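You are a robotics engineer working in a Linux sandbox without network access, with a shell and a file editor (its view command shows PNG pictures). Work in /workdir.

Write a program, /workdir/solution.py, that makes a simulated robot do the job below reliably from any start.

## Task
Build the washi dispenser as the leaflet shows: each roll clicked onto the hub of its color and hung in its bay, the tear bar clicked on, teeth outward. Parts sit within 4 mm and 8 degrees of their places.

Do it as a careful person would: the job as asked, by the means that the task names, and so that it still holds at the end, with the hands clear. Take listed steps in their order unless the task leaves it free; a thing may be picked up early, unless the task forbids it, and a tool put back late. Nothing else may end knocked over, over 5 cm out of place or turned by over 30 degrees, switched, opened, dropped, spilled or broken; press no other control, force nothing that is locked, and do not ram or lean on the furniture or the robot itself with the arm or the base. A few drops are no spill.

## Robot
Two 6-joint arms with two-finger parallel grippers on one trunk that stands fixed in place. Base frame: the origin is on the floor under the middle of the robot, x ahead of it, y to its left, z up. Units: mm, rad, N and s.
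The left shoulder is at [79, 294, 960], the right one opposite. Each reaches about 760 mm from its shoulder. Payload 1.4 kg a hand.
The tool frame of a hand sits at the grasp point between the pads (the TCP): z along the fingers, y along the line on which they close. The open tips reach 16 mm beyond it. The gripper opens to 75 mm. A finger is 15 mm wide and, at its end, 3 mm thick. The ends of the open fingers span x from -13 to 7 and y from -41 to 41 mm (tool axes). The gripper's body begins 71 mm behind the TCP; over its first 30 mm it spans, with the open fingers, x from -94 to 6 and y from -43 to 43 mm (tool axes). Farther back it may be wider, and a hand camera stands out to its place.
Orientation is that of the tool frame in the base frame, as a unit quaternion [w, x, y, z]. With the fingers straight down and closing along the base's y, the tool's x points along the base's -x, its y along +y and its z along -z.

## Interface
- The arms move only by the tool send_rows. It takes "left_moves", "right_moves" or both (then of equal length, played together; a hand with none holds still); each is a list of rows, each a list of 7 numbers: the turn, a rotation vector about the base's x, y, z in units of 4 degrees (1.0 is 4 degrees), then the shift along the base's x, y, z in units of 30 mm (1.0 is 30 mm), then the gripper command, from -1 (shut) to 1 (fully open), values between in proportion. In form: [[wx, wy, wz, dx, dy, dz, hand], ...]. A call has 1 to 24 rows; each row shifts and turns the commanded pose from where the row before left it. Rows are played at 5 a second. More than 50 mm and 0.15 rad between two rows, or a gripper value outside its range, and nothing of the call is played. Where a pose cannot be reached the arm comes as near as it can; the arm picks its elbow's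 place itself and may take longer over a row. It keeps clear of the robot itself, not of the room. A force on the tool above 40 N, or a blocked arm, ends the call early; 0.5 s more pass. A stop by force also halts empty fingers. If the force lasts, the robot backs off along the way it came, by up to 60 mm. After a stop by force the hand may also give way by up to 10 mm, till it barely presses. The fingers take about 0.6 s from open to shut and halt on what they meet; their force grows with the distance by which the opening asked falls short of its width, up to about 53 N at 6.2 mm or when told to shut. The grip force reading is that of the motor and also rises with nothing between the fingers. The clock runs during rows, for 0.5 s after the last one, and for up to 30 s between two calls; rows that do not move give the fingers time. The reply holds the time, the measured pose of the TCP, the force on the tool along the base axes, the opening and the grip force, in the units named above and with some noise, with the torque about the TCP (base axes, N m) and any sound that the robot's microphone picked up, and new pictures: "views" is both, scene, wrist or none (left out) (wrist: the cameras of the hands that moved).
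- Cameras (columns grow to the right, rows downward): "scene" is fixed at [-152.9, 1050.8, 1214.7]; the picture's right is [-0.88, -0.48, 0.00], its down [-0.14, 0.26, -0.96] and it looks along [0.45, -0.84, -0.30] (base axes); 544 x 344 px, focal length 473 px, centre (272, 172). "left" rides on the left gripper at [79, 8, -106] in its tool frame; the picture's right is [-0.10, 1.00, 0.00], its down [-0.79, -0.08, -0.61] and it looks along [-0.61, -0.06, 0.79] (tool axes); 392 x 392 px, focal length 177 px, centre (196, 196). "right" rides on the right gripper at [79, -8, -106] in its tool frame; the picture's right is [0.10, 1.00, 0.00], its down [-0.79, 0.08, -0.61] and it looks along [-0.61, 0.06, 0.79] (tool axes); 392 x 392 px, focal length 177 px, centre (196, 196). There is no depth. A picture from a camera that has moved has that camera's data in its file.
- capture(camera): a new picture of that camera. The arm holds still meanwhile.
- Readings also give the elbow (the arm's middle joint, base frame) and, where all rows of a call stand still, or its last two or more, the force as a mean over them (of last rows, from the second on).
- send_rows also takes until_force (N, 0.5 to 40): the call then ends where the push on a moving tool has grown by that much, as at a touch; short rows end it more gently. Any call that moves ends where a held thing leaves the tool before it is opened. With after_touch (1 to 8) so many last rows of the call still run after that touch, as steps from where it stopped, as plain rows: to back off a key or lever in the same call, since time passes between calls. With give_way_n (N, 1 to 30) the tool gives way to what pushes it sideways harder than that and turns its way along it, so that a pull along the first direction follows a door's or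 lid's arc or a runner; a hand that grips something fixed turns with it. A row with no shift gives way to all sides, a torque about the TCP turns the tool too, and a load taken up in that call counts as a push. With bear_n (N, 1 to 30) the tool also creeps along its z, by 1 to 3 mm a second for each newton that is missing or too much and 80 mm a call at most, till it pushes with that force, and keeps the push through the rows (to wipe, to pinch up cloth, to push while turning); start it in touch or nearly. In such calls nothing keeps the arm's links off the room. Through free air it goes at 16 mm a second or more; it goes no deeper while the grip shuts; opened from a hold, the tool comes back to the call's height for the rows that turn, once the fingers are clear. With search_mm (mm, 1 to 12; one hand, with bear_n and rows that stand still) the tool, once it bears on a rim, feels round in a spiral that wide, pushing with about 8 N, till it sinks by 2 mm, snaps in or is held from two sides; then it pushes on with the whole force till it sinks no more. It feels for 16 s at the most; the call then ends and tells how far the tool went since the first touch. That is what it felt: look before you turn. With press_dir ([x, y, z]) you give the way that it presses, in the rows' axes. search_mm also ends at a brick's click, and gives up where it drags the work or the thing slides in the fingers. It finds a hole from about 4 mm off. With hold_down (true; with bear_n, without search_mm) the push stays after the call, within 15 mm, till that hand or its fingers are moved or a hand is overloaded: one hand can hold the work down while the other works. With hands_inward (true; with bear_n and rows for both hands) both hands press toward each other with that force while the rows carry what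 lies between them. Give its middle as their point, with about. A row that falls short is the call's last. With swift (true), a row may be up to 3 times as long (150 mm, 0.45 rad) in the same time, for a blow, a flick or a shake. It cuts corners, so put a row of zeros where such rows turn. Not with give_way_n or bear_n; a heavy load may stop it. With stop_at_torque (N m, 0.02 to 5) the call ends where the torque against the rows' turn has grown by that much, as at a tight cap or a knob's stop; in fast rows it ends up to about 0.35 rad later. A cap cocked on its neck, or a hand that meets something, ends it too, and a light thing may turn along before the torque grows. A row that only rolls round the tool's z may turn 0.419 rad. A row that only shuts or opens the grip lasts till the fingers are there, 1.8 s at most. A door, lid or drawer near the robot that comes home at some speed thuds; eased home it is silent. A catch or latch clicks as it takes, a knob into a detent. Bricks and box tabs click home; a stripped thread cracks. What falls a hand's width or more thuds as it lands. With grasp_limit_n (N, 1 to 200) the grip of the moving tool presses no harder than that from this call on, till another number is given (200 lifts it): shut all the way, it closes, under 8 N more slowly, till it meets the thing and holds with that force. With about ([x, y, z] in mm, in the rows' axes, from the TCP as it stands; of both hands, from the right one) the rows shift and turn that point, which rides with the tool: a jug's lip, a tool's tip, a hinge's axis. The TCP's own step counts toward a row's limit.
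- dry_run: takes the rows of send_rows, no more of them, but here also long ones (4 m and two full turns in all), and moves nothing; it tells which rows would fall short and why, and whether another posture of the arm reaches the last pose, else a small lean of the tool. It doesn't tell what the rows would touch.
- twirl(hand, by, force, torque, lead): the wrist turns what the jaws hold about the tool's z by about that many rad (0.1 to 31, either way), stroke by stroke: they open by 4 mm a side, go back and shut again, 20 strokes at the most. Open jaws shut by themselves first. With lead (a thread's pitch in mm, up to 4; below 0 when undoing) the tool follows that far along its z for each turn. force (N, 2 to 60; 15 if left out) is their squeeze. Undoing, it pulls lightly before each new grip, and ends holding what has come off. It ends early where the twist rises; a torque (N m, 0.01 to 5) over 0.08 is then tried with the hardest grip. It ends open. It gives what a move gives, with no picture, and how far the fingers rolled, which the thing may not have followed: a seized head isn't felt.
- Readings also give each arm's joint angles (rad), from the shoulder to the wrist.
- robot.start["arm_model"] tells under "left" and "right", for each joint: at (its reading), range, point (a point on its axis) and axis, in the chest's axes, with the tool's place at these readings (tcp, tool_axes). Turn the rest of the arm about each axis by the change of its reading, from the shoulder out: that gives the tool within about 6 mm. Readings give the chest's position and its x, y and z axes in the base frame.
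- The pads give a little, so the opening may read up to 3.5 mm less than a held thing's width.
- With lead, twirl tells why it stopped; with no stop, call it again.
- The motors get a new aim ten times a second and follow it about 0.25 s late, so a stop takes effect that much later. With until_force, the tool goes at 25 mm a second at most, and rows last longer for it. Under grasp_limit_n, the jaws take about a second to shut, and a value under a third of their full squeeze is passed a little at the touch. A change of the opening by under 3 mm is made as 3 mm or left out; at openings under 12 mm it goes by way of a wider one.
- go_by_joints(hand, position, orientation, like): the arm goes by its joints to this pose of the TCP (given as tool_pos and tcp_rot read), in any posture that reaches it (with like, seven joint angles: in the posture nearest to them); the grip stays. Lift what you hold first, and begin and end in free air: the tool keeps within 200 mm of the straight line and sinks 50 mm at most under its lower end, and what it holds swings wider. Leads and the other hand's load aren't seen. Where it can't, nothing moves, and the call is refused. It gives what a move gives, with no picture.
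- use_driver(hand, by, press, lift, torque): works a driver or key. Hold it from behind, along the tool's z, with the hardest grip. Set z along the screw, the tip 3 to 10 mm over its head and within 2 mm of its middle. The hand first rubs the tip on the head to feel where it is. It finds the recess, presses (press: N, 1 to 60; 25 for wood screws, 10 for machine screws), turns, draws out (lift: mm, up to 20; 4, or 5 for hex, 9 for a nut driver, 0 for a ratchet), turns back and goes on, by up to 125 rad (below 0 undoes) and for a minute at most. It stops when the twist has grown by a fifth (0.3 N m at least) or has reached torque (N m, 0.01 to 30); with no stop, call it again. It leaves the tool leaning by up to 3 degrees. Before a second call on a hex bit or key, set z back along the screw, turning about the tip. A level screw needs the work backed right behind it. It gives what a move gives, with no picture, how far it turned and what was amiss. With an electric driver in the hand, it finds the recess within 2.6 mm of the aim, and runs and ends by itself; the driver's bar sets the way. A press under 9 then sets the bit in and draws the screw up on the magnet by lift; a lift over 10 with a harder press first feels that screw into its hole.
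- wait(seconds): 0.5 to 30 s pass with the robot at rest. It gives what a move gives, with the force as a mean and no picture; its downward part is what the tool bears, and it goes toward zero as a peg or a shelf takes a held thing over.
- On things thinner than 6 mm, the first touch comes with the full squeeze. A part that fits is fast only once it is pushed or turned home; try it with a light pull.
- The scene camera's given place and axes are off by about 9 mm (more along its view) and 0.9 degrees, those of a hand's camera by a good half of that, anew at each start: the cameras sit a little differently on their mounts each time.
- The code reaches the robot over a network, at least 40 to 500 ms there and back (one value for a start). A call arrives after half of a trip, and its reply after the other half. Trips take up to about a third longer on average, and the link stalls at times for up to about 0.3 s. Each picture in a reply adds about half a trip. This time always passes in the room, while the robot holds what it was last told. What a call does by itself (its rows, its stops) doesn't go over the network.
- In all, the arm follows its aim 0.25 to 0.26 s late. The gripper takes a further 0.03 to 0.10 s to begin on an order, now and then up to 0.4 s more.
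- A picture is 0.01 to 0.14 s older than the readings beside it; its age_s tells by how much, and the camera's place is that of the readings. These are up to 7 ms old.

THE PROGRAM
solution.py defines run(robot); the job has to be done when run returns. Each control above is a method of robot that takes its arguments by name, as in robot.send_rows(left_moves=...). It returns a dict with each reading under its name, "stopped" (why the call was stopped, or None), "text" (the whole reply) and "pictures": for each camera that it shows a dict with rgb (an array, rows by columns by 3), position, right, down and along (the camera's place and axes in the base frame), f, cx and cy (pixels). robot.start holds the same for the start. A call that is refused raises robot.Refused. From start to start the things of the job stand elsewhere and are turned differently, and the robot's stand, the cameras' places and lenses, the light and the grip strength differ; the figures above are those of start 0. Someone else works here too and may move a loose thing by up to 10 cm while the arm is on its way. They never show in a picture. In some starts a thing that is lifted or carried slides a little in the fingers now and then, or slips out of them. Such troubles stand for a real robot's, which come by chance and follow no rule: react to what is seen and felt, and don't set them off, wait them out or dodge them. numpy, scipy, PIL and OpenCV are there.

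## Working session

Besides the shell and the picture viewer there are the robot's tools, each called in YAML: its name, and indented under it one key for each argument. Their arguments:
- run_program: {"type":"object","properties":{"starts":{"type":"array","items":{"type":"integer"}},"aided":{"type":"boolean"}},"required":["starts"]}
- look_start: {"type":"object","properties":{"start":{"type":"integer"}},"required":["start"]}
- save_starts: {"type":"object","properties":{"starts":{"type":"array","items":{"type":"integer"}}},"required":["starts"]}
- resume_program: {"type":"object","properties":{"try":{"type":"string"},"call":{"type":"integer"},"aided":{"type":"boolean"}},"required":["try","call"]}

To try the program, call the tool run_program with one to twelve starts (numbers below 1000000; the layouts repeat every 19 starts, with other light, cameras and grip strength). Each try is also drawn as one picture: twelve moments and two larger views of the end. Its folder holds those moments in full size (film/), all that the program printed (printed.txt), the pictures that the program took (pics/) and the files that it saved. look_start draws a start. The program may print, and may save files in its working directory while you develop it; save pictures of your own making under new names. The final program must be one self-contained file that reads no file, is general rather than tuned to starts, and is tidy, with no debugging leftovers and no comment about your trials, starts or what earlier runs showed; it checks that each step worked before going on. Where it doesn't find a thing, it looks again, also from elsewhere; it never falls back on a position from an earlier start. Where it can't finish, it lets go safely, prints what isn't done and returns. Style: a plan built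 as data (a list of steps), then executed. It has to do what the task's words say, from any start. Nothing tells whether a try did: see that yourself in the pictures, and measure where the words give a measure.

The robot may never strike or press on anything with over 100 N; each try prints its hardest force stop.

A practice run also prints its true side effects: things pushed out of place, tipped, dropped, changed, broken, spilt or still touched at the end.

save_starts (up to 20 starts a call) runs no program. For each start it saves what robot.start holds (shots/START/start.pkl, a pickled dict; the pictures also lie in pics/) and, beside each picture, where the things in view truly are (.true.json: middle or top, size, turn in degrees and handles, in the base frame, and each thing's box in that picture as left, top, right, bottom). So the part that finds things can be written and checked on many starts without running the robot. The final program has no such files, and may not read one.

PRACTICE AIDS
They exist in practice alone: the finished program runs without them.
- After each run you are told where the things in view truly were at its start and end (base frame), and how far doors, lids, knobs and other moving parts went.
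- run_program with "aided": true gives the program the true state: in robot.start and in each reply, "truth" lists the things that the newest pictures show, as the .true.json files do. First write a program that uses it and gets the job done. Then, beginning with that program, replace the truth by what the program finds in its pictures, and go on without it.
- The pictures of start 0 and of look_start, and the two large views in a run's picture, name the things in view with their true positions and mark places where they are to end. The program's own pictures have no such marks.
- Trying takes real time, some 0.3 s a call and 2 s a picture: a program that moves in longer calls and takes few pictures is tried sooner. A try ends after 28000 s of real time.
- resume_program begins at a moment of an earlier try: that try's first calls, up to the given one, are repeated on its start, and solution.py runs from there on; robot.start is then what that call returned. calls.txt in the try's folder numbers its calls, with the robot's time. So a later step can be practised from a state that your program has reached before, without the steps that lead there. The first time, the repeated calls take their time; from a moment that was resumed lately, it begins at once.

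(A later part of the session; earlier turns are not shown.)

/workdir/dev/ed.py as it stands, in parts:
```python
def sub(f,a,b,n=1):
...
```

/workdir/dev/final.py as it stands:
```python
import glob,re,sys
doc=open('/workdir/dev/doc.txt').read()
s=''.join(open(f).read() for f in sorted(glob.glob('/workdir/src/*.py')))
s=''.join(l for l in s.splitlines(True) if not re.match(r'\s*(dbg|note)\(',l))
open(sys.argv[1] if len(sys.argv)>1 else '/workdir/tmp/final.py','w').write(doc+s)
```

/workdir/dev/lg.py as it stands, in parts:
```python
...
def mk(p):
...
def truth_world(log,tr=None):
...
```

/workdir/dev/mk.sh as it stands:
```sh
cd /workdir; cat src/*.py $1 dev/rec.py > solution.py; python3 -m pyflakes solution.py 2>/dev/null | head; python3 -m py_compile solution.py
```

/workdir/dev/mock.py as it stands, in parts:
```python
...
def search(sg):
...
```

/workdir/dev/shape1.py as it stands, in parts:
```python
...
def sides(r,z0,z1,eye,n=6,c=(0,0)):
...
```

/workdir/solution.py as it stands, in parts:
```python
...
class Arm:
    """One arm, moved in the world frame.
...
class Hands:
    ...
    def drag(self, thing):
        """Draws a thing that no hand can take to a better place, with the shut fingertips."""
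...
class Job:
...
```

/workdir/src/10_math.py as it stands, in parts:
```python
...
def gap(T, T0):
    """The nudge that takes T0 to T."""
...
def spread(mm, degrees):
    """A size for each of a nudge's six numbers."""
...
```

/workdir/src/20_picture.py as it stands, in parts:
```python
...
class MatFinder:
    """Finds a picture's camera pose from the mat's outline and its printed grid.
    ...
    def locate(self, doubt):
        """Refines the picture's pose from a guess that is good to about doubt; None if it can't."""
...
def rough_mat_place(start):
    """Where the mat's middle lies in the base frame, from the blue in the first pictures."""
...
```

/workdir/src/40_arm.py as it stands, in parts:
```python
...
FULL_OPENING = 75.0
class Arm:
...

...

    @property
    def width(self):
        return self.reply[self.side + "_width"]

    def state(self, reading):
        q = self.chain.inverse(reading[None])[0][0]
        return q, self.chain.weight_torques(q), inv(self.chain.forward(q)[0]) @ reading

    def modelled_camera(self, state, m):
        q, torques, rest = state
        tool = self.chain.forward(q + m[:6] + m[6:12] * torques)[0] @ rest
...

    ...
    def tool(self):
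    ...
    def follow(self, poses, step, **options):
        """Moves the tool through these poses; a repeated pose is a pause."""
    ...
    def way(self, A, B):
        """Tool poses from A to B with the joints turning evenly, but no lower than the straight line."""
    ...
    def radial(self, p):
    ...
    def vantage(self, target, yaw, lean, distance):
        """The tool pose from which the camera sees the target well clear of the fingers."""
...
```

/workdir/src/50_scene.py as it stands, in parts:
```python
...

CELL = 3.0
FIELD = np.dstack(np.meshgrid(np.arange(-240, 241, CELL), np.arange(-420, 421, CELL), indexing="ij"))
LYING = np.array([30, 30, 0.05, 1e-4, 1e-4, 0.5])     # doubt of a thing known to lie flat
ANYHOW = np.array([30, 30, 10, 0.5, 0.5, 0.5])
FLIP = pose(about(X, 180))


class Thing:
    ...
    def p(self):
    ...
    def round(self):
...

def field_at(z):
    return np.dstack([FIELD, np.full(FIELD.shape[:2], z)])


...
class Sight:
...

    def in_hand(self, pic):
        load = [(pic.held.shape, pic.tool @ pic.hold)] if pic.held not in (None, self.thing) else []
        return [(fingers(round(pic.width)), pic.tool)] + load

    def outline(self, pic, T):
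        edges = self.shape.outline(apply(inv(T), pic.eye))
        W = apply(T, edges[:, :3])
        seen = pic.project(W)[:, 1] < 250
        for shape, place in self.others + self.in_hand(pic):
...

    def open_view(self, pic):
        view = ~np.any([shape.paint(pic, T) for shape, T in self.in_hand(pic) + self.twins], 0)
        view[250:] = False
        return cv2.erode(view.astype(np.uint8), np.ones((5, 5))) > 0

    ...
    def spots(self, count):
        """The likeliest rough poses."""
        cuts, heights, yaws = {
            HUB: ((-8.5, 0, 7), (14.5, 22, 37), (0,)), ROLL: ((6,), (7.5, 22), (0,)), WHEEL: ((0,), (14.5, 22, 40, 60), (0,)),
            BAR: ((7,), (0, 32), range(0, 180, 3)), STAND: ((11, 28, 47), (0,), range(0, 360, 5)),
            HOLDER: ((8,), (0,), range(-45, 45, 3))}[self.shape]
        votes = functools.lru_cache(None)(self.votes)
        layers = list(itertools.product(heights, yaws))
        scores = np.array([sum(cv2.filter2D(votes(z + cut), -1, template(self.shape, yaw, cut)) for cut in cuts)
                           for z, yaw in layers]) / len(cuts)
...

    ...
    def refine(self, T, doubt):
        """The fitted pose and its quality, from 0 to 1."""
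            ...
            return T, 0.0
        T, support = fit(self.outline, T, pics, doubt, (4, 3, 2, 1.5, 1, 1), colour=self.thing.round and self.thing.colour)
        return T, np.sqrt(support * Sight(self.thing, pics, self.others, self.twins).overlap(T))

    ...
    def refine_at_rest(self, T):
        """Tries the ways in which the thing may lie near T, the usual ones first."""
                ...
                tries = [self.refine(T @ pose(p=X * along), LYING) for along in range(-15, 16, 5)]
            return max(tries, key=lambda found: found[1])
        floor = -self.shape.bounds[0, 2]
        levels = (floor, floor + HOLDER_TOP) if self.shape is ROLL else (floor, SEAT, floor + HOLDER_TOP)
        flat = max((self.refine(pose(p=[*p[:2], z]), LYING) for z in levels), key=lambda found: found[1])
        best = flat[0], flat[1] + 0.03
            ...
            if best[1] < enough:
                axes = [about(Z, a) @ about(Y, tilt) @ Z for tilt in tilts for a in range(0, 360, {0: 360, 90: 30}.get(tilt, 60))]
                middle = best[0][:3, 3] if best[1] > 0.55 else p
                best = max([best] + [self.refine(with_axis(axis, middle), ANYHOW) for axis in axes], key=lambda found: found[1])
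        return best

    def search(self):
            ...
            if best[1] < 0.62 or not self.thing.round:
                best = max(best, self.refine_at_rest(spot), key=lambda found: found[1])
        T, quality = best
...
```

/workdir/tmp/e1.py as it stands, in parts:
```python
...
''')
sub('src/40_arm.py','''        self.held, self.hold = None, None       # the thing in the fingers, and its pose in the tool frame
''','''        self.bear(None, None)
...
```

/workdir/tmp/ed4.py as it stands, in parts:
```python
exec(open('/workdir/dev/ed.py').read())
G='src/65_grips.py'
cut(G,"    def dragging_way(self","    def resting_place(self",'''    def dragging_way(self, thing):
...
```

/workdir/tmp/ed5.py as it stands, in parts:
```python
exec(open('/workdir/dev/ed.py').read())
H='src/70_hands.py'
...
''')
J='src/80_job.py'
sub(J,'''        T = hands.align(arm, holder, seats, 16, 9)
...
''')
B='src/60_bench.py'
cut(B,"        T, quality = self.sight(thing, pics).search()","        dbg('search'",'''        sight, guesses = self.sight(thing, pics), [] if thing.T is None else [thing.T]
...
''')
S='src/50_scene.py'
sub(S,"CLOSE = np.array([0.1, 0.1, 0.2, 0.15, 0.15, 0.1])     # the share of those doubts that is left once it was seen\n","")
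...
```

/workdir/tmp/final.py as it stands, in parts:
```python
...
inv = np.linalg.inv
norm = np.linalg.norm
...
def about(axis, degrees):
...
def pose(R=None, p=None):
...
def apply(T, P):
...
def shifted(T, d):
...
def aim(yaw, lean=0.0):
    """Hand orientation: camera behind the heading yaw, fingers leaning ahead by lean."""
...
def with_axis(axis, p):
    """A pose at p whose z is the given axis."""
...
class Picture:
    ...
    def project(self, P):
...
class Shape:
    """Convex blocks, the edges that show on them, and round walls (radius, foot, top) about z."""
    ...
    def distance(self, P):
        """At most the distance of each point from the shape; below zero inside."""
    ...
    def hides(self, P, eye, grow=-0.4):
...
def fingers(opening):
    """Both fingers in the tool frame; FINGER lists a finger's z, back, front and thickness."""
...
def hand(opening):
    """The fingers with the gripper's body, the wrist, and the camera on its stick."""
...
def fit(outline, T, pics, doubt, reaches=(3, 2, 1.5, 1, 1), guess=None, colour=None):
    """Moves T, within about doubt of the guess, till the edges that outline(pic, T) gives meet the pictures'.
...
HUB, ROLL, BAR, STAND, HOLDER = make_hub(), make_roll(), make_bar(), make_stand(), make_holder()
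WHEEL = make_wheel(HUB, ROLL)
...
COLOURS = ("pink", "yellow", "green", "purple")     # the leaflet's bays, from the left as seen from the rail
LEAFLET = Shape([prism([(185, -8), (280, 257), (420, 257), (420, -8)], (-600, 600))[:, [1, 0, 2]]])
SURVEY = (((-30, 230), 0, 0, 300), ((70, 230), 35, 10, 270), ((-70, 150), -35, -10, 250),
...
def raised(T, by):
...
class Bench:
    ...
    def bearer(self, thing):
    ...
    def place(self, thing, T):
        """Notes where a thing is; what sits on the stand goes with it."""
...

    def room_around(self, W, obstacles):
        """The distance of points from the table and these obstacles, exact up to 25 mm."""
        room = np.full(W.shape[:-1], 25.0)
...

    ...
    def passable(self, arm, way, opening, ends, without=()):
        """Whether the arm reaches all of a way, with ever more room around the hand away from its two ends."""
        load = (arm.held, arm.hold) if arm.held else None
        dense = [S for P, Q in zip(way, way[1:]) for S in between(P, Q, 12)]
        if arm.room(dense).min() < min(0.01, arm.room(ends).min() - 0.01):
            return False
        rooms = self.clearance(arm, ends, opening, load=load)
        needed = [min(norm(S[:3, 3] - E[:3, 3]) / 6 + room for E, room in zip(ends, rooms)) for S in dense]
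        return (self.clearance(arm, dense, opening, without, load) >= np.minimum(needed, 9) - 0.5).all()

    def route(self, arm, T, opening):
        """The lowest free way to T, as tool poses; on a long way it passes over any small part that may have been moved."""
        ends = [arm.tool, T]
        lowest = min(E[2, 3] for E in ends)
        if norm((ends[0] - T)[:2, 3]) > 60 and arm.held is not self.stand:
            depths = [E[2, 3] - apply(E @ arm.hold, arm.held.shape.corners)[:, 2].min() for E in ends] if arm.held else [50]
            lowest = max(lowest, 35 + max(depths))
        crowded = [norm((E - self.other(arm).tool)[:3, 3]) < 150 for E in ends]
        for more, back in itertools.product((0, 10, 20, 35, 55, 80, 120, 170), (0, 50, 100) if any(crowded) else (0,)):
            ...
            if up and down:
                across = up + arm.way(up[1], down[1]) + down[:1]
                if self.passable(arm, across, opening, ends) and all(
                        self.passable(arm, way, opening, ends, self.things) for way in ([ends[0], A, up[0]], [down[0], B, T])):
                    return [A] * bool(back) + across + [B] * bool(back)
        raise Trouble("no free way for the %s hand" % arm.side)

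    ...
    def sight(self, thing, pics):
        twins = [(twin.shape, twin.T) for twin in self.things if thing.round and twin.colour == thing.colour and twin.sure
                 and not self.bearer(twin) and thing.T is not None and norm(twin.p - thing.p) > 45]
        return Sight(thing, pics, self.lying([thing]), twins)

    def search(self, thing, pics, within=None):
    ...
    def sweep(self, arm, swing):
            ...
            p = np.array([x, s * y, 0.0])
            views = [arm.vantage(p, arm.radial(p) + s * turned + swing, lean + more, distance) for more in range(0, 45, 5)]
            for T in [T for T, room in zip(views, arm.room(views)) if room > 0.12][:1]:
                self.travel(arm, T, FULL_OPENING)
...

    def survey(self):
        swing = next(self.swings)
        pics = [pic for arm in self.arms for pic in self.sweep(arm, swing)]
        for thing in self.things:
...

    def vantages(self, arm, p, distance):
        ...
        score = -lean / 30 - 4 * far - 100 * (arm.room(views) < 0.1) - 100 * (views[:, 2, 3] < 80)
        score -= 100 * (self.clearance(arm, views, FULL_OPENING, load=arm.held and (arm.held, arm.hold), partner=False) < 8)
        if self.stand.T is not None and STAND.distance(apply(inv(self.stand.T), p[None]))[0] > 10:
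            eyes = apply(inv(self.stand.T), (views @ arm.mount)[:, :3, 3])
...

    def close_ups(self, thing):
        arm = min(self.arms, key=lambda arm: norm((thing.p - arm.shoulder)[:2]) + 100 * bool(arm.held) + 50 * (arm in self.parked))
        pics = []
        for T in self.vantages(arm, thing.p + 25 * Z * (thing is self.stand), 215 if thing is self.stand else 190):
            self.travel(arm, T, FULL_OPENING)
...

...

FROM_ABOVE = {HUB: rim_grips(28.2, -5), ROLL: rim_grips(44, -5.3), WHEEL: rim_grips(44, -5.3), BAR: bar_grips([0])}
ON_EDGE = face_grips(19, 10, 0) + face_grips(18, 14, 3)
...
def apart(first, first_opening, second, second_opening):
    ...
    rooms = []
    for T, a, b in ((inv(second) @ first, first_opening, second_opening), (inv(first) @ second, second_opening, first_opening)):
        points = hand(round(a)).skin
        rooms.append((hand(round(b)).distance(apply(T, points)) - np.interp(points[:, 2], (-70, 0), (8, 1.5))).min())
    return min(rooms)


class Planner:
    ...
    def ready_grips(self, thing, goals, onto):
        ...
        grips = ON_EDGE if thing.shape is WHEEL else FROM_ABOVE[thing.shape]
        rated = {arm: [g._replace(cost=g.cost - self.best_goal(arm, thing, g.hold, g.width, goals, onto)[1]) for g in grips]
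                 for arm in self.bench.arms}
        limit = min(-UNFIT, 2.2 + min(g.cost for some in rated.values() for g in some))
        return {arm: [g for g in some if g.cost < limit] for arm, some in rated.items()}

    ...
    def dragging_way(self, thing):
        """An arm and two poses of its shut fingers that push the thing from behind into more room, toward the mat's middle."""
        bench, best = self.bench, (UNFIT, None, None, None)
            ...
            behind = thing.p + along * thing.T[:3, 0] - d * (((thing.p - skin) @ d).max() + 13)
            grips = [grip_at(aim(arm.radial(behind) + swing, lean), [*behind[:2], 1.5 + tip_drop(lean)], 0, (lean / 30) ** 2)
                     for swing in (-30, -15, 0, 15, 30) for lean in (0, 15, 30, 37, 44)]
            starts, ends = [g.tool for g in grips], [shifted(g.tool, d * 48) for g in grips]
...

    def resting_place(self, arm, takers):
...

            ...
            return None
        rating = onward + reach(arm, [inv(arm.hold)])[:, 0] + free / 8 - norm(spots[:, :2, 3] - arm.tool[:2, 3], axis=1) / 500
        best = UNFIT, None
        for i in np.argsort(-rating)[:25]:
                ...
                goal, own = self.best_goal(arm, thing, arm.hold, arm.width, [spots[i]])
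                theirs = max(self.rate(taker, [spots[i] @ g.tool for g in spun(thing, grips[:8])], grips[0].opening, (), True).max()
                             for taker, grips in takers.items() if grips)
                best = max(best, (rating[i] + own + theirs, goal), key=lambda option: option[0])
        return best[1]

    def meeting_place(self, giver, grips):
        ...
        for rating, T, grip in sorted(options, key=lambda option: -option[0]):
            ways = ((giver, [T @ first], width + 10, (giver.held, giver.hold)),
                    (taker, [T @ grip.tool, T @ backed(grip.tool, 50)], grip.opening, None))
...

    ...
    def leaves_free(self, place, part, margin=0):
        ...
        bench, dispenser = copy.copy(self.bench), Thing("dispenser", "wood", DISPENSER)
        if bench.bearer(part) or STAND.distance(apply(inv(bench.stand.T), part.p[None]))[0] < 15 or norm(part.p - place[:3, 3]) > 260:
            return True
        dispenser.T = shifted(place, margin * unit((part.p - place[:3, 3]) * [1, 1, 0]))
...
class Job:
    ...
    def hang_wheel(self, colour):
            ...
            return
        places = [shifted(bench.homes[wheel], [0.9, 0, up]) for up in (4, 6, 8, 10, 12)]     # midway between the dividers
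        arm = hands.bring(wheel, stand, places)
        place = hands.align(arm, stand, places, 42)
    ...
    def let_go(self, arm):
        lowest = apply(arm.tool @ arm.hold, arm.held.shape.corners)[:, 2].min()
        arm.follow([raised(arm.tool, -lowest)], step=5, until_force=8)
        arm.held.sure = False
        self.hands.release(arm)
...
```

```bash
cd /workdir && python3 - <<'EOF'
exec(open('/workdir/dev/ed.py').read())
f='src/50_scene.py'
sub(f,'''def field_at(z):
''','''def finest(fits):
    """Of poses with their qualities, the best."""
    return max(fits, key=lambda found: found[1])


def field_at(z):
''')
sub(f,'''            HUB: ((-8.5, 0, 7), (14.5, 22, 37), (0,)), ROLL: ((6,), (7.5, 22), (0,)), WHEEL: ((0,), (14.5, 22, 40, 60), (0,)),
            BAR: ((7,), (0, 32), range(0, 180, 3)), STAND: ((11, 28, 47), (0,), range(0, 360, 5)),
''','''            HUB: ((-8.5, 0, 7), (14.5, 22, 37), (0,)),
            ROLL: ((6,), (7.5, 22), (0,)),
            WHEEL: ((0,), (14.5, 22, 40, 60), (0,)),
            BAR: ((7,), (0, 32), range(0, 180, 3)),
            STAND: ((11, 28, 47), (0,), range(0, 360, 5)),
''')
sub(f,'''        T, support = fit(self.outline, T, pics, doubt, (4, 3, 2, 1.5, 1, 1), colour=self.thing.round and self.thing.colour)
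''','''        colour = self.thing.colour if self.thing.round else None
        T, support = fit(self.outline, T, pics, doubt, (4, 3, 2, 1.5, 1, 1), colour=colour)
''')
sub(f,'return max(tries, key=lambda found: found[1])','return finest(tries)')
sub(f,'flat = max((self.refine(pose(p=[*p[:2], z]), LYING) for z in levels), key=lambda found: found[1])','flat = finest(self.refine(pose(p=[*p[:2], z]), LYING) for z in levels)')
sub(f,'''                axes = [about(Z, a) @ about(Y, tilt) @ Z for tilt in tilts for a in range(0, 360, {0: 360, 90: 30}.get(tilt, 60))]
''','''                axes = [about(Z, a) @ about(Y, tilt) @ Z
                        for tilt in tilts for a in range(0, 360, {0: 360, 90: 30}.get(tilt, 60))]
''')
sub(f,'best = max([best] + [self.refine(with_axis(axis, middle), ANYHOW) for axis in axes], key=lambda found: found[1])','best = finest([best] + [self.refine(with_axis(axis, middle), ANYHOW) for axis in axes])')
sub(f,'best = max(best, self.refine_at_rest(spot), key=lambda found: found[1])','best = finest([best, self.refine_at_rest(spot)])')
sub(f,'''    def in_hand(self, pic):
''','''    def in_hand(self, pic):
        """The fingers, and any other thing in them, as they were when the picture was taken."""
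''')
sub(f,'''    def outline(self, pic, T):
''','''    def outline(self, pic, T):
        """The thing's edges that nothing hides."""
''')
sub(f,'seen = pic.project(W)[:, 1] < 250','seen = pic.project(W)[:, 1] < GRIPPER_ROW')
sub(f,'view[250:] = False','view[GRIPPER_ROW:] = False')
sub(f,'''FLIP = pose(about(X, 180))
''','''FLIP = pose(about(X, 180))
GRIPPER_ROW = 250       # from here down, a hand's picture shows the gripper's body
''')
sub(f,'''CELL = 3.0
''','''CELL = 3.0              # of the field on the table over which things are sought
''')
f='src/60_bench.py'
sub(f,'''        """The lowest free way to T, as tool poses; on a long way it passes over any small part that may have been moved."""
''','''        """The lowest free way to T, as tool poses; a long way passes over any small part, wherever that lies."""
''')
sub(f,'''            depths = [E[2, 3] - apply(E @ arm.hold, arm.held.shape.corners)[:, 2].min() for E in ends] if arm.held else [50]
            lowest = max(lowest, 35 + max(depths))
''','''            lowest = max(lowest, 35 + (max(E[2, 3] - arm.load_height(E) for E in ends) if arm.held else 50))
''')
sub(f,'''                across = up + arm.way(up[1], down[1]) + down[:1]
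                if self.passable(arm, across, opening, ends) and all(
                        self.passable(arm, way, opening, ends, self.things) for way in ([ends[0], A, up[0]], [down[0], B, T])):
''','''                across, stubs = up + arm.way(up[1], down[1]) + down[:1], ([ends[0], A, up[0]], [down[0], B, T])
                if self.passable(arm, across, opening, ends) and all(
                        self.passable(arm, way, opening, ends, self.things) for way in stubs):
''')
sub(f,'''        twins = [(twin.shape, twin.T) for twin in self.things if thing.round and twin.colour == thing.colour and twin.sure
                 and not self.bearer(twin) and thing.T is not None and norm(twin.p - thing.p) > 45]
''','''        twins = [(twin.shape, twin.T) for twin in self.things
                 if thing.round and thing.T is not None and twin.colour == thing.colour
                 and twin.sure and twin.T is not None and not self.bearer(twin) and norm(twin.p - thing.p) > 45]
''')
sub(f,'''            views = [arm.vantage(p, arm.radial(p) + s * turned + swing, lean + more, distance) for more in range(0, 45, 5)]
''','''            yaw = arm.radial(p) + s * turned + swing
            views = [arm.vantage(p, yaw, lean + more, distance) for more in range(0, 45, 5)]
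''')
sub(f,'''        score -= 100 * (self.clearance(arm, views, FULL_OPENING, load=arm.held and (arm.held, arm.hold), partner=False) < 8)
''','''        score -= 100 * (self.clearance(arm, views, FULL_OPENING, load=arm.load, partner=False) < 8)
''')
sub(f,'''        load = (arm.held, arm.hold) if arm.held else None
        dense =''','''        dense =''')
sub(f,'rooms = self.clearance(arm, ends, opening, load=load)','rooms = self.clearance(arm, ends, opening, load=arm.load)')
sub(f,'self.clearance(arm, dense, opening, without, load)','self.clearance(arm, dense, opening, without, arm.load)')
sub(f,'''        arm = min(self.arms, key=lambda arm: norm((thing.p - arm.shoulder)[:2]) + 100 * bool(arm.held) + 50 * (arm in self.parked))
        pics = []
''','''        def bother(arm):
            return norm((thing.p - arm.shoulder)[:2]) + 100 * bool(arm.held) + 50 * (arm in self.parked)

        arm, pics = min(self.arms, key=bother), []
''')
sub(f,'''    def room_around(self, W, obstacles):
        """The distance of points from the table and these obstacles, exact up to 25 mm."""''','''    def room_around(self, W, obstacles):
        """The distance of points from the leaflet and these obstacles, exact up to 25 mm."""''')
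sub(f,'''LEAFLET = Shape(''','''# the room behind the mat that is left to the leaflet
LEAFLET = Shape(''')
sub(f,'''    def survey(self):
''','''    def survey(self):
        """Looks all over the mat, each time from other sides."""
''')
f='src/40_arm.py'
sub(f,'''    def state(self, reading):
''','''    @property
    def load(self):
        return (self.held, self.hold) if self.held else None

    def load_height(self, T):
        """How high the load's lowest point is with the tool at T."""
        return apply(T @ self.hold, self.held.shape.corners)[:, 2].min()

    def state(self, reading):
''')
f='src/80_job.py'
sub(f,'''        lowest = apply(arm.tool @ arm.hold, arm.held.shape.corners)[:, 2].min()
        arm.follow([raised(arm.tool, -lowest)], step=5, until_force=8)
''','''        """Lowers the load till it touches, and opens the fingers."""
        arm.follow([raised(arm.tool, -arm.load_height(arm.tool))], step=5, until_force=8)
''')
sub(f,'''        places = [shifted(bench.homes[wheel], [0.9, 0, up]) for up in (4, 6, 8, 10, 12)]     # midway between the dividers
''','''        places = [shifted(bench.homes[wheel], [0.9, 0, up]) for up in (4, 6, 8, 10, 12)]    # amid the dividers
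''')
f='src/65_grips.py'
sub(f,'''    for T, a, b in ((inv(second) @ first, first_opening, second_opening), (inv(first) @ second, second_opening, first_opening)):
''','''    for (A, a), (B, b) in itertools.permutations([(first, first_opening), (second, second_opening)]):
''')
sub(f,'''        rooms.append((hand(round(b)).distance(apply(T, points)) - np.interp(points[:, 2], (-70, 0), (8, 1.5))).min())
''','''        margins = np.interp(points[:, 2], (-70, 0), (8, 1.5))
        rooms.append((hand(round(b)).distance(apply(inv(B) @ A, points)) - margins).min())
''')
sub(f,'''        rated = {arm: [g._replace(cost=g.cost - self.best_goal(arm, thing, g.hold, g.width, goals, onto)[1]) for g in grips]
                 for arm in self.bench.arms}
''','''        rated = {arm: [g._replace(cost=g.cost - self.best_goal(arm, thing, g.hold, g.width, goals, onto)[1])
                       for g in grips] for arm in self.bench.arms}
''')
sub(f,'''"""An arm and two poses of its shut fingers that push the thing from behind into more room, toward the mat's middle."""''','''"""An arm and two poses of its shut fingers that push the thing into more room, toward the mat's middle."""''')
sub(f,'''            grips = [grip_at(aim(arm.radial(behind) + swing, lean), [*behind[:2], 1.5 + tip_drop(lean)], 0, (lean / 30) ** 2)
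''','''            yaw = arm.radial(behind)
            grips = [grip_at(aim(yaw + swing, lean), [*behind[:2], 1.5 + tip_drop(lean)], 0, (lean / 30) ** 2)
''')
sub(f,'''        rating = onward + reach(arm, [inv(arm.hold)])[:, 0] + free / 8 - norm(spots[:, :2, 3] - arm.tool[:2, 3], axis=1) / 500
''','''        away = norm(spots[:, :2, 3] - arm.tool[:2, 3], axis=1)
        rating = onward + reach(arm, [inv(arm.hold)])[:, 0] + free / 8 - away / 500
''')
sub(f,'''                theirs = max(self.rate(taker, [spots[i] @ g.tool for g in spun(thing, grips[:8])], grips[0].opening, (), True).max()
''','''                theirs = max(self.rate(taker, [spots[i] @ g.tool for g in spun(thing, grips[:8])],
                                       grips[0].opening, (), along_fingers=True).max()
''')
sub(f,'''        if bench.bearer(part) or STAND.distance(apply(inv(bench.stand.T), part.p[None]))[0] < 15 or norm(part.p - place[:3, 3]) > 260:
''','''        on_stand = STAND.distance(apply(inv(bench.stand.T), part.p[None]))[0] < 15
        if bench.bearer(part) or on_stand or norm(part.p - place[:3, 3]) > 260:
''')
sub(f,'(giver.held, giver.hold)),','giver.load),')
sub(f,'''FROM_ABOVE = {''','''# the grips for setting a part upright, for hanging a wheel, and for getting at a part that lies otherwise
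FROM_ABOVE = {''')
EOF
cat > dev/doc.txt <<'EOF'
"""Builds the washi dispenser.

Colour by colour, the hub is stood in a hole of the holder, its roll is pressed on till it clicks, and the
"wheel" that they make is passed to the other hand and hung in its bay. Then the tear bar is clicked onto the rail.

Everything is measured in a world frame fixed to the work mat: each picture from a hand is located by the mat's
outline and grid, which also shows the errors of the arm's readings, and the parts are found by fitting their
shapes to the pictures. Poses are 4 x 4 matrices; lengths are in mm. The plan is at the end of the file.
"""
EOF
python3 dev/final.py; python3 dev/unused.py;  awk 'length>120{print NR": "$0}' tmp/final.py; grep -n "dbg\|note(" tmp/final.py; grep -n "#" tmp/final.py | grep -v "\-\-\-\-" | cut -c1-170
```

```text
unused global run
default never used empty_hands but
long lines []
2078
182:MAT = np.array([170.0, 340.0])       # half sizes; the world frame is the middle of the mat's top
183:GRID = np.array([150.0, 320.0])      # half sizes of the printed grid
185:# each colour's range of hues, and its least saturation
612:AXLE = np.array([0.0, 10.0, 40.0])      # of a hung hub, in the stand's frame
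613:RAIL = np.array([0.0, -42.0, 32.0])     # middle of the rail's top, between its pegs
614:PEG = 50.0                              # either way from there
615:HOLDER_TOP, HOLE = 8.5, 40.0            # its four holes lie that far from its middle, both ways
616:SEAT = HOLDER_TOP + 9.5                 # height of a hub's middle in the holder
620:    drum, flange, face, stub = 14.1, 18.5, 12.2, 2.9    # radii
621:    shoulder, top = 7.3, 9.6                            # heights above its middle
641:    back, front, teeth = 7.0, -5.8, -10.2               # across it, from its holes
672:# where a part does not show its own colour
673:OFF_COLOUR = {BAR: Shape([box((-68, 68), (-11, -3.5), (-1, 9))]),       # the blade and its shade
674:              ROLL: Shape([lathe((16.8, -8), (16.8, 8))]),              # the card core
696:        self.snapped = False        # set when a fit is heard to go home
864:CELL = 3.0              # of the field on the table over which things are sought
866:LYING = np.array([30, 30, 0.05, 1e-4, 1e-4, 0.5])     # doubt of a thing known to lie flat
869:GRIPPER_ROW = 250       # from here down, a hand's picture shows the gripper's body
875:        self.T = None           # its pose in the world, once it has been seen
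876:        self.sure = False       # whether the pictures since have borne that pose out
877:        self.missing = True     # whether it has to be looked for before the work goes on
990:                shows &= colour | (rgb.min(1) < 0.62 * rgb.max(1))      # not the pale print on the tape
1063:COLOURS = ("pink", "yellow", "green", "purple")     # the leaflet's bays, from the left as seen from the rail
1064:# the room behind the mat that is left to the leaflet
1067:          ((-50, 30), 30, -5, 260), ((80, 60), -15, 15, 260))      # target, swing, lean, distance
1068:SEEN = 0.5          # the least quality at which a thing counts as found
1328:# tool: the hand's pose in the thing's frame; hold: the thing's pose in the hand once the fingers have closed
1332:GOOD_REACH = 0.12   # rad left in every joint
1333:SHUT = 2.0          # opening of empty fingers that push
1334:UNFIT = -50         # any merit below this rules an option out
1380:# the grips for setting a part upright, for hanging a wheel, and for getting at a part that lies otherwise
1414:        self.chance, self.variety = np.random.default_rng(0), 0      # after a failure, other choices get a turn
1601:IN_THE_PADS = np.array([1, 0.2, 1, 0.01, 0.05, 0.01])     # doubt of a hold, in the tool's axes
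1651:            edge_on = thing.round and abs(was[1, 2]) > 0.9      # then its distance hardly shows
1990:        places = [shifted(bench.homes[wheel], [0.9, 0, up]) for up in (4, 6, 8, 10, 12)]    # amid the dividersgrep: warning: stray \ before -
grep: warning: stray \ before -
grep: warning: stray \ before -
```

```bash
cd /workdir && cat dev/smoke.py; sh dev/mk.sh dev/none.py; cat > dev/smoke2.py <<'EOF'
exec(open('/workdir/dev/lg.py').read())
def dbg(*a): print(*a)
log,P=load(20,'52')
class R: start=log[0][2]
b=Bench(R)
for a in b.arms: print(gap(a.mount,[p for p in P if p['side']==a.side][0]['mount']))
pics=[mk(p) for p in P[:10] if p['located']]
for t in b.things: b.search(t,pics)
pic=mk(P[12]); T=pic.T; MatFinder(pic).locate(spread(2,.5)); print(gap(pic.T,T))
print(truth_world.__name__, rough_mat_place(R.start))
EOF
python3 dev/smoke2.py; timeout 500 python3 dev/mock.py "range(200,216)" "jitter=1,moves=2,slides=2,drops=1" | cut -c1-60 | awk '{print $1,$2,$3,$4,$6}' | tr '\n' ';'; grep -l BUG tmp/mock/*_2[01]?.txt
```

```text
# replays solution.py against a dumb stand-in robot, only to catch coding errors
import pickle,sys,os,numpy as np
from scipy.spatial.transform import Rotation as Ro
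st=pickle.load(open(f'/workdir/shots/{sys.argv[1] if len(sys.argv)>1 else 5}/start.pkl','rb'))
class Robot:
    class Refused(Exception): pass
    def __init__(s): s.start=st; s.r={k:v for k,v in st.items() if k!='pictures'}; s.r['stopped']=None
    def send_rows(s,**k):
        s.r=dict(s.r)
        for side in ('left','right'):
            for row in k.get(side+'_moves',[]):
                w,x,y,z=s.r[side+'_tcp_rot']; x,y,z,w=(Ro.from_rotvec(np.radians(4)*np.array(row[:3]))*Ro.from_quat([x,y,z,w])).as_quat()
                assert np.linalg.norm(row[:3])*np.radians(4)<=0.15 and np.linalg.norm(row[3:6])*30<=50
                s.r[side+'_tcp_rot']=[w,x,y,z]; s.r[side+'_tool_pos']=list(np.array(s.r[side+'_tool_pos'])+30*np.array(row[3:6])); s.r[side+'_width']=37.5*(row[6]+1)
        return s.r
    def capture(s,camera): return {'pictures':{camera:st['pictures'][camera]}}
os.chdir('/workdir/tmp'); g={}; exec(compile(open('/workdir/solution.py').read(),'solution.py','exec'),g); g['run'](Robot())
[0. 0. 0. 0. 0. 0.]
[0. 0. 0. 0. 0. 0.]
search holder [ 40.04 204.86  -0.  ] [ 1.  0. -0.] 0.91
search stand [24.98 30.98 -0.01] [-0.99  0.11 -0.  ] 0.89
search tear bar [ 151.58 -147.92    0.01] [ 0.04 -1.   -0.  ] 0.86
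search pink hub [-67.14 198.48  14.48] [-0. -0.  1.] 0.91
search yellow hub [ 65.03 299.3   14.51] [-0. -0.  1.] 0.9
search green hub [-50.18 282.26  14.51] [-0. -0.  1.] 0.91
search purple hub [-104.96  127.67   14.49] [-0. -0.  1.] 0.88
search pink roll [  48.99 -250.8     7.5 ] [-0. -0.  1.] 0.82
search yellow roll [-104.92  -58.84    7.5 ] [-0.  0.  1.] 0.92
search green roll [ -48.02 -169.75    7.5 ] [ 0. -0.  1.] 0.9
search purple roll [ -29.04 -286.68    7.49] [ 0. -0.  1.] 0.86
[ 0.    0.02  0.01 -0.    0.    0.  ]
truth_world [ 395. -170.  748.]
10 200 OK 574 st2;11 201 OK 531 st1;12 202 OK 479 st0;13 203 OK 495 st0;14 204 OK 513 st0;15 205 OK 517 st0;16 206 OK 483 st0;17 207 OK 559 st2;18 208 OK 569 st0;0 209 OK 510 st1;1 210 OK 580 st1;2 211 FAIL 935 st1;3 212 OK 582 st0;4 213 OK 465 st0;5 214 OK 526 st0;6 215 OK 475 st0;
```

```bash
cd /workdir && grep "EVENT\|TROUBLE\|STEP\|stand to\|drag" tmp/mock/2_211.txt | cut -c1-150 | tail -32
```

```text
c734 drag tear bar 0.85 ('right', array([161.34, -62.59,  17.18]), array([113.47, -59.07,  17.18]), array([ 0.69,  0.04, -0.72]))
c741 drag tear bar 0.85 ('right', array([161.34, -62.59,  17.18]), array([113.47, -59.07,  17.18]), array([ 0.69,  0.04, -0.72]))
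c748 drag tear bar 0.85 ('right', array([161.34, -62.59,  17.18]), array([113.47, -59.07,  17.18]), array([ 0.69,  0.04, -0.72]))
c755 drag tear bar 0.85 ('right', array([161.34, -62.59,  17.18]), array([113.47, -59.07,  17.18]), array([ 0.69,  0.04, -0.72]))
c762 TROUBLE the tear bar cannot be got into the right hold
c765 STEP click the tear bar on 763
c769 drag tear bar 0.85 ('right', array([161.34, -62.59,  17.18]), array([113.47, -59.07,  17.18]), array([ 0.69,  0.04, -0.72]))
c776 drag tear bar 0.85 ('right', array([161.34, -62.59,  17.18]), array([113.47, -59.07,  17.18]), array([ 0.69,  0.04, -0.72]))
c783 drag tear bar 0.85 ('right', array([161.34, -62.59,  17.18]), array([113.47, -59.07,  17.18]), array([ 0.69,  0.04, -0.72]))
c790 drag tear bar 0.85 ('right', array([161.34, -62.59,  17.18]), array([113.47, -59.07,  17.18]), array([ 0.69,  0.04, -0.72]))
c797 drag tear bar 0.85 ('right', array([161.34, -62.59,  17.18]), array([113.47, -59.07,  17.18]), array([ 0.69,  0.04, -0.72]))
c804 drag tear bar 0.85 ('right', array([161.34, -62.59,  17.18]), array([113.47, -59.07,  17.18]), array([ 0.69,  0.04, -0.72]))
c811 drag tear bar 0.85 ('right', array([161.34, -62.59,  17.18]), array([113.47, -59.07,  17.18]), array([ 0.69,  0.04, -0.72]))
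c818 TROUBLE the tear bar cannot be got into the right hold
c821 STEP click the tear bar on 819
c825 drag tear bar 0.85 ('right', array([161.34, -62.59,  17.18]), array([113.47, -59.07,  17.18]), array([ 0.69,  0.04, -0.72]))
c832 drag tear bar 0.85 ('right', array([161.34, -62.59,  17.18]), array([113.47, -59.07,  17.18]), array([ 0.69,  0.04, -0.72]))
c839 drag tear bar 0.85 ('right', array([161.34, -62.59,  17.18]), array([113.47, -59.07,  17.18]), array([ 0.69,  0.04, -0.72]))
c846 drag tear bar 0.85 ('right', array([161.34, -62.59,  17.18]), array([113.47, -59.07,  17.18]), array([ 0.69,  0.04, -0.72]))
c853 drag tear bar 0.85 ('right', array([161.34, -62.59,  17.18]), array([113.47, -59.07,  17.18]), array([ 0.69,  0.04, -0.72]))
c860 drag tear bar 0.85 ('right', array([161.34, -62.59,  17.18]), array([113.47, -59.07,  17.18]), array([ 0.69,  0.04, -0.72]))
c867 drag tear bar 0.85 ('right', array([161.34, -62.59,  17.18]), array([113.47, -59.07,  17.18]), array([ 0.69,  0.04, -0.72]))
c874 TROUBLE the tear bar cannot be got into the right hold
c877 STEP click the tear bar on 875
c881 drag tear bar 0.85 ('right', array([161.34, -62.59,  17.18]), array([113.47, -59.07,  17.18]), array([ 0.69,  0.04, -0.72]))
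c888 drag tear bar 0.85 ('right', array([161.34, -62.59,  17.18]), array([113.47, -59.07,  17.18]), array([ 0.69,  0.04, -0.72]))
c895 drag tear bar 0.85 ('right', array([161.34, -62.59,  17.18]), array([113.47, -59.07,  17.18]), array([ 0.69,  0.04, -0.72]))
c902 drag tear bar 0.85 ('right', array([161.34, -62.59,  17.18]), array([113.47, -59.07,  17.18]), array([ 0.69,  0.04, -0.72]))
c909 drag tear bar 0.85 ('right', array([161.34, -62.59,  17.18]), array([113.47, -59.07,  17.18]), array([ 0.69,  0.04, -0.72]))
c916 drag tear bar 0.85 ('right', array([161.34, -62.59,  17.18]), array([113.47, -59.07,  17.18]), array([ 0.69,  0.04, -0.72]))
c923 drag tear bar 0.85 ('right', array([161.34, -62.59,  17.18]), array([113.47, -59.07,  17.18]), array([ 0.69,  0.04, -0.72]))
c930 TROUBLE the tear bar cannot be got into the right hold
```

```bash
cd /workdir && cat dev/mk.sh; for i in 5 6 7; do echo "-- e$i"; head -5 dev/e$i.py | cut -c1-160; done; grep -l "left the tool\|slipped out\|leaves" runs/*/printed.txt; grep -h "Trouble" runs/*/printed.txt | sort | uniq -c | sort -rn | head -20
```

```text
cd /workdir; cat src/*.py $1 dev/rec.py > solution.py; python3 -m pyflakes solution.py 2>/dev/null | head; python3 -m py_compile solution.py
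-- e5

def holes(b): return [b.holder.T @ pose(p=c) for c in box((-HOLE, HOLE), (-HOLE, HOLE), (SEAT,))]
def down_to(arm, T, tag):
    for dz in (6, 3, 1, 0, -1, -2, -4):
        arm.follow([raised(T, dz)] * 3, step=5); dbg(tag, dz, gap(arm.tool, T) / spread(1, 1), arm.force)
-- e6
def holes(b): return [b.holder.T @ pose(p=c) for c in box((-HOLE, HOLE), (-HOLE, HOLE), (SEAT,))]
def run(robot):
    b = Bench(robot); h = Hands(b); L, R = b.arms
    b.survey()
    hub, roll = b.hubs['pink'], b.rolls['pink']
-- e7
def bar_grips():
    out=[]
    for x in (-50,-25,0,25,50):
        for lean in (-10,0,10,20,30,40):
            a=np.radians(lean)
runs/017_start10/printed.txt
runs/019_start21/printed.txt
     24 Trouble: cannot find the pink roll on its hub
     16 Trouble: no free way for the left hand
     13 Trouble: the pink roll on its hub does not go in
      8 Trouble: the purple roll on its hub does not go in
      8 Trouble: no hand can get at the tear bar
      8 Trouble: cannot find the tear bar
      6 Trouble: the tear bar is not where it was
      5 Trouble: the yellow roll is not where it was
      5 Trouble: the purple roll does not show in the fingers
      3 Trouble: the yellow hub does not go in
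      3 Trouble: the pink roll is not where it was
      3 Trouble: the green roll does not show in the fingers
      2 Trouble: the yellow hub is not where it was
      2 Trouble: the purple roll on its hub cannot be got into the right hold
      2 Trouble: the green hub does not go in
      1 Trouble: the yellow roll on its hub does not go in
      1 Trouble: the stand is not where it was
      1 Trouble: the right hand was stopped on its way: stopped in row 8 (right hand): the held thing left the tool; the commanded pose is now the measured one
      1 Trouble: the right hand was stopped on its way: stopped in row 15 (right hand): the held thing left the tool; the commanded pose is now the measured one
      1 Trouble: the right hand was stopped on its way: row 23 (row 23: the arm would meet the robot's body; short by 28.0 mm and 0.0 rad)
```

```bash
cd /workdir && cat > dev/e8.py <<'EOF'


# ---- test only: lets go of things in mid-carry, and forces drags
_F = {}
_send = Arm.send
def _send2(arm, steps, **options):
    if not _F:
        rng = np.random.default_rng(int(abs(arm.robot.start['pictures']['scene']['position'][0]) * 10))
        kinds = [(HUB, WHEEL), (WHEEL, BAR), (ROLL, HUB, BAR), (WHEEL, ROLL)][rng.integers(4)]
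        _F.update(rng=rng, due={k: int(rng.integers(1, 3 if k is BAR else 6)) for k in kinds})
    if arm.held and len(steps) >= 6 and not options and arm.load_height(arm.tool) > 10 and arm.held.shape in _F['due'] and norm(np.sum(steps, 0)[:3]) > 40:
        _F['due'][arm.held.shape] -= 1
        if _F['due'][arm.held.shape] <= 0:
            del _F['due'][arm.held.shape]
            _send(arm, steps[:max(1, int(len(steps) * _F['rng'].uniform(0.2, 0.8)))])
            dbg('INJECT drop', arm.held.name, (arm.tool @ arm.hold)[:3, 3], 'height', round(arm.load_height(arm.tool)))
            arm.opening = min(75, arm.width + 14); _send(arm, [np.zeros(6)] * 5)
            arm.opening = 0; _send(arm, [np.zeros(6)] * 5)
            arm.why = 'injected drop'
            return False
    return _send(arm, steps, **options)
Arm.send = _send2
_find = Job.find_parts
def _find2(job):
    _find(job)
    if 'dragged' not in _F:
        _F['dragged'] = 1
        b = job.bench
        for thing in (b.bar, [b.rolls['green'], b.hubs['green']][_F['rng'].integers(2)]):
            was = thing.T; job.hands.drag(thing); dbg('INJECT dragged', thing.name, gap(thing.T, was) / spread(1, 1))
Job.find_parts = _find2
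EOF
sh dev/mk.sh dev/e8.py; tail -c 300 solution.py
```

```text
_init2
_run = run
def run(robot):
    try: _run(_Rec(robot))
    except Exception: dbg(_tb.format_exc()); print(_tb.format_exc()[-300:])
    finally: _pk.dump(_LOG, open('log.pkl', 'wb'))
Arm.force = property(lambda s: np.array(s.reply.get(s.side + "_mean force", s.reply[s.side + "_wrist_force"])))
```

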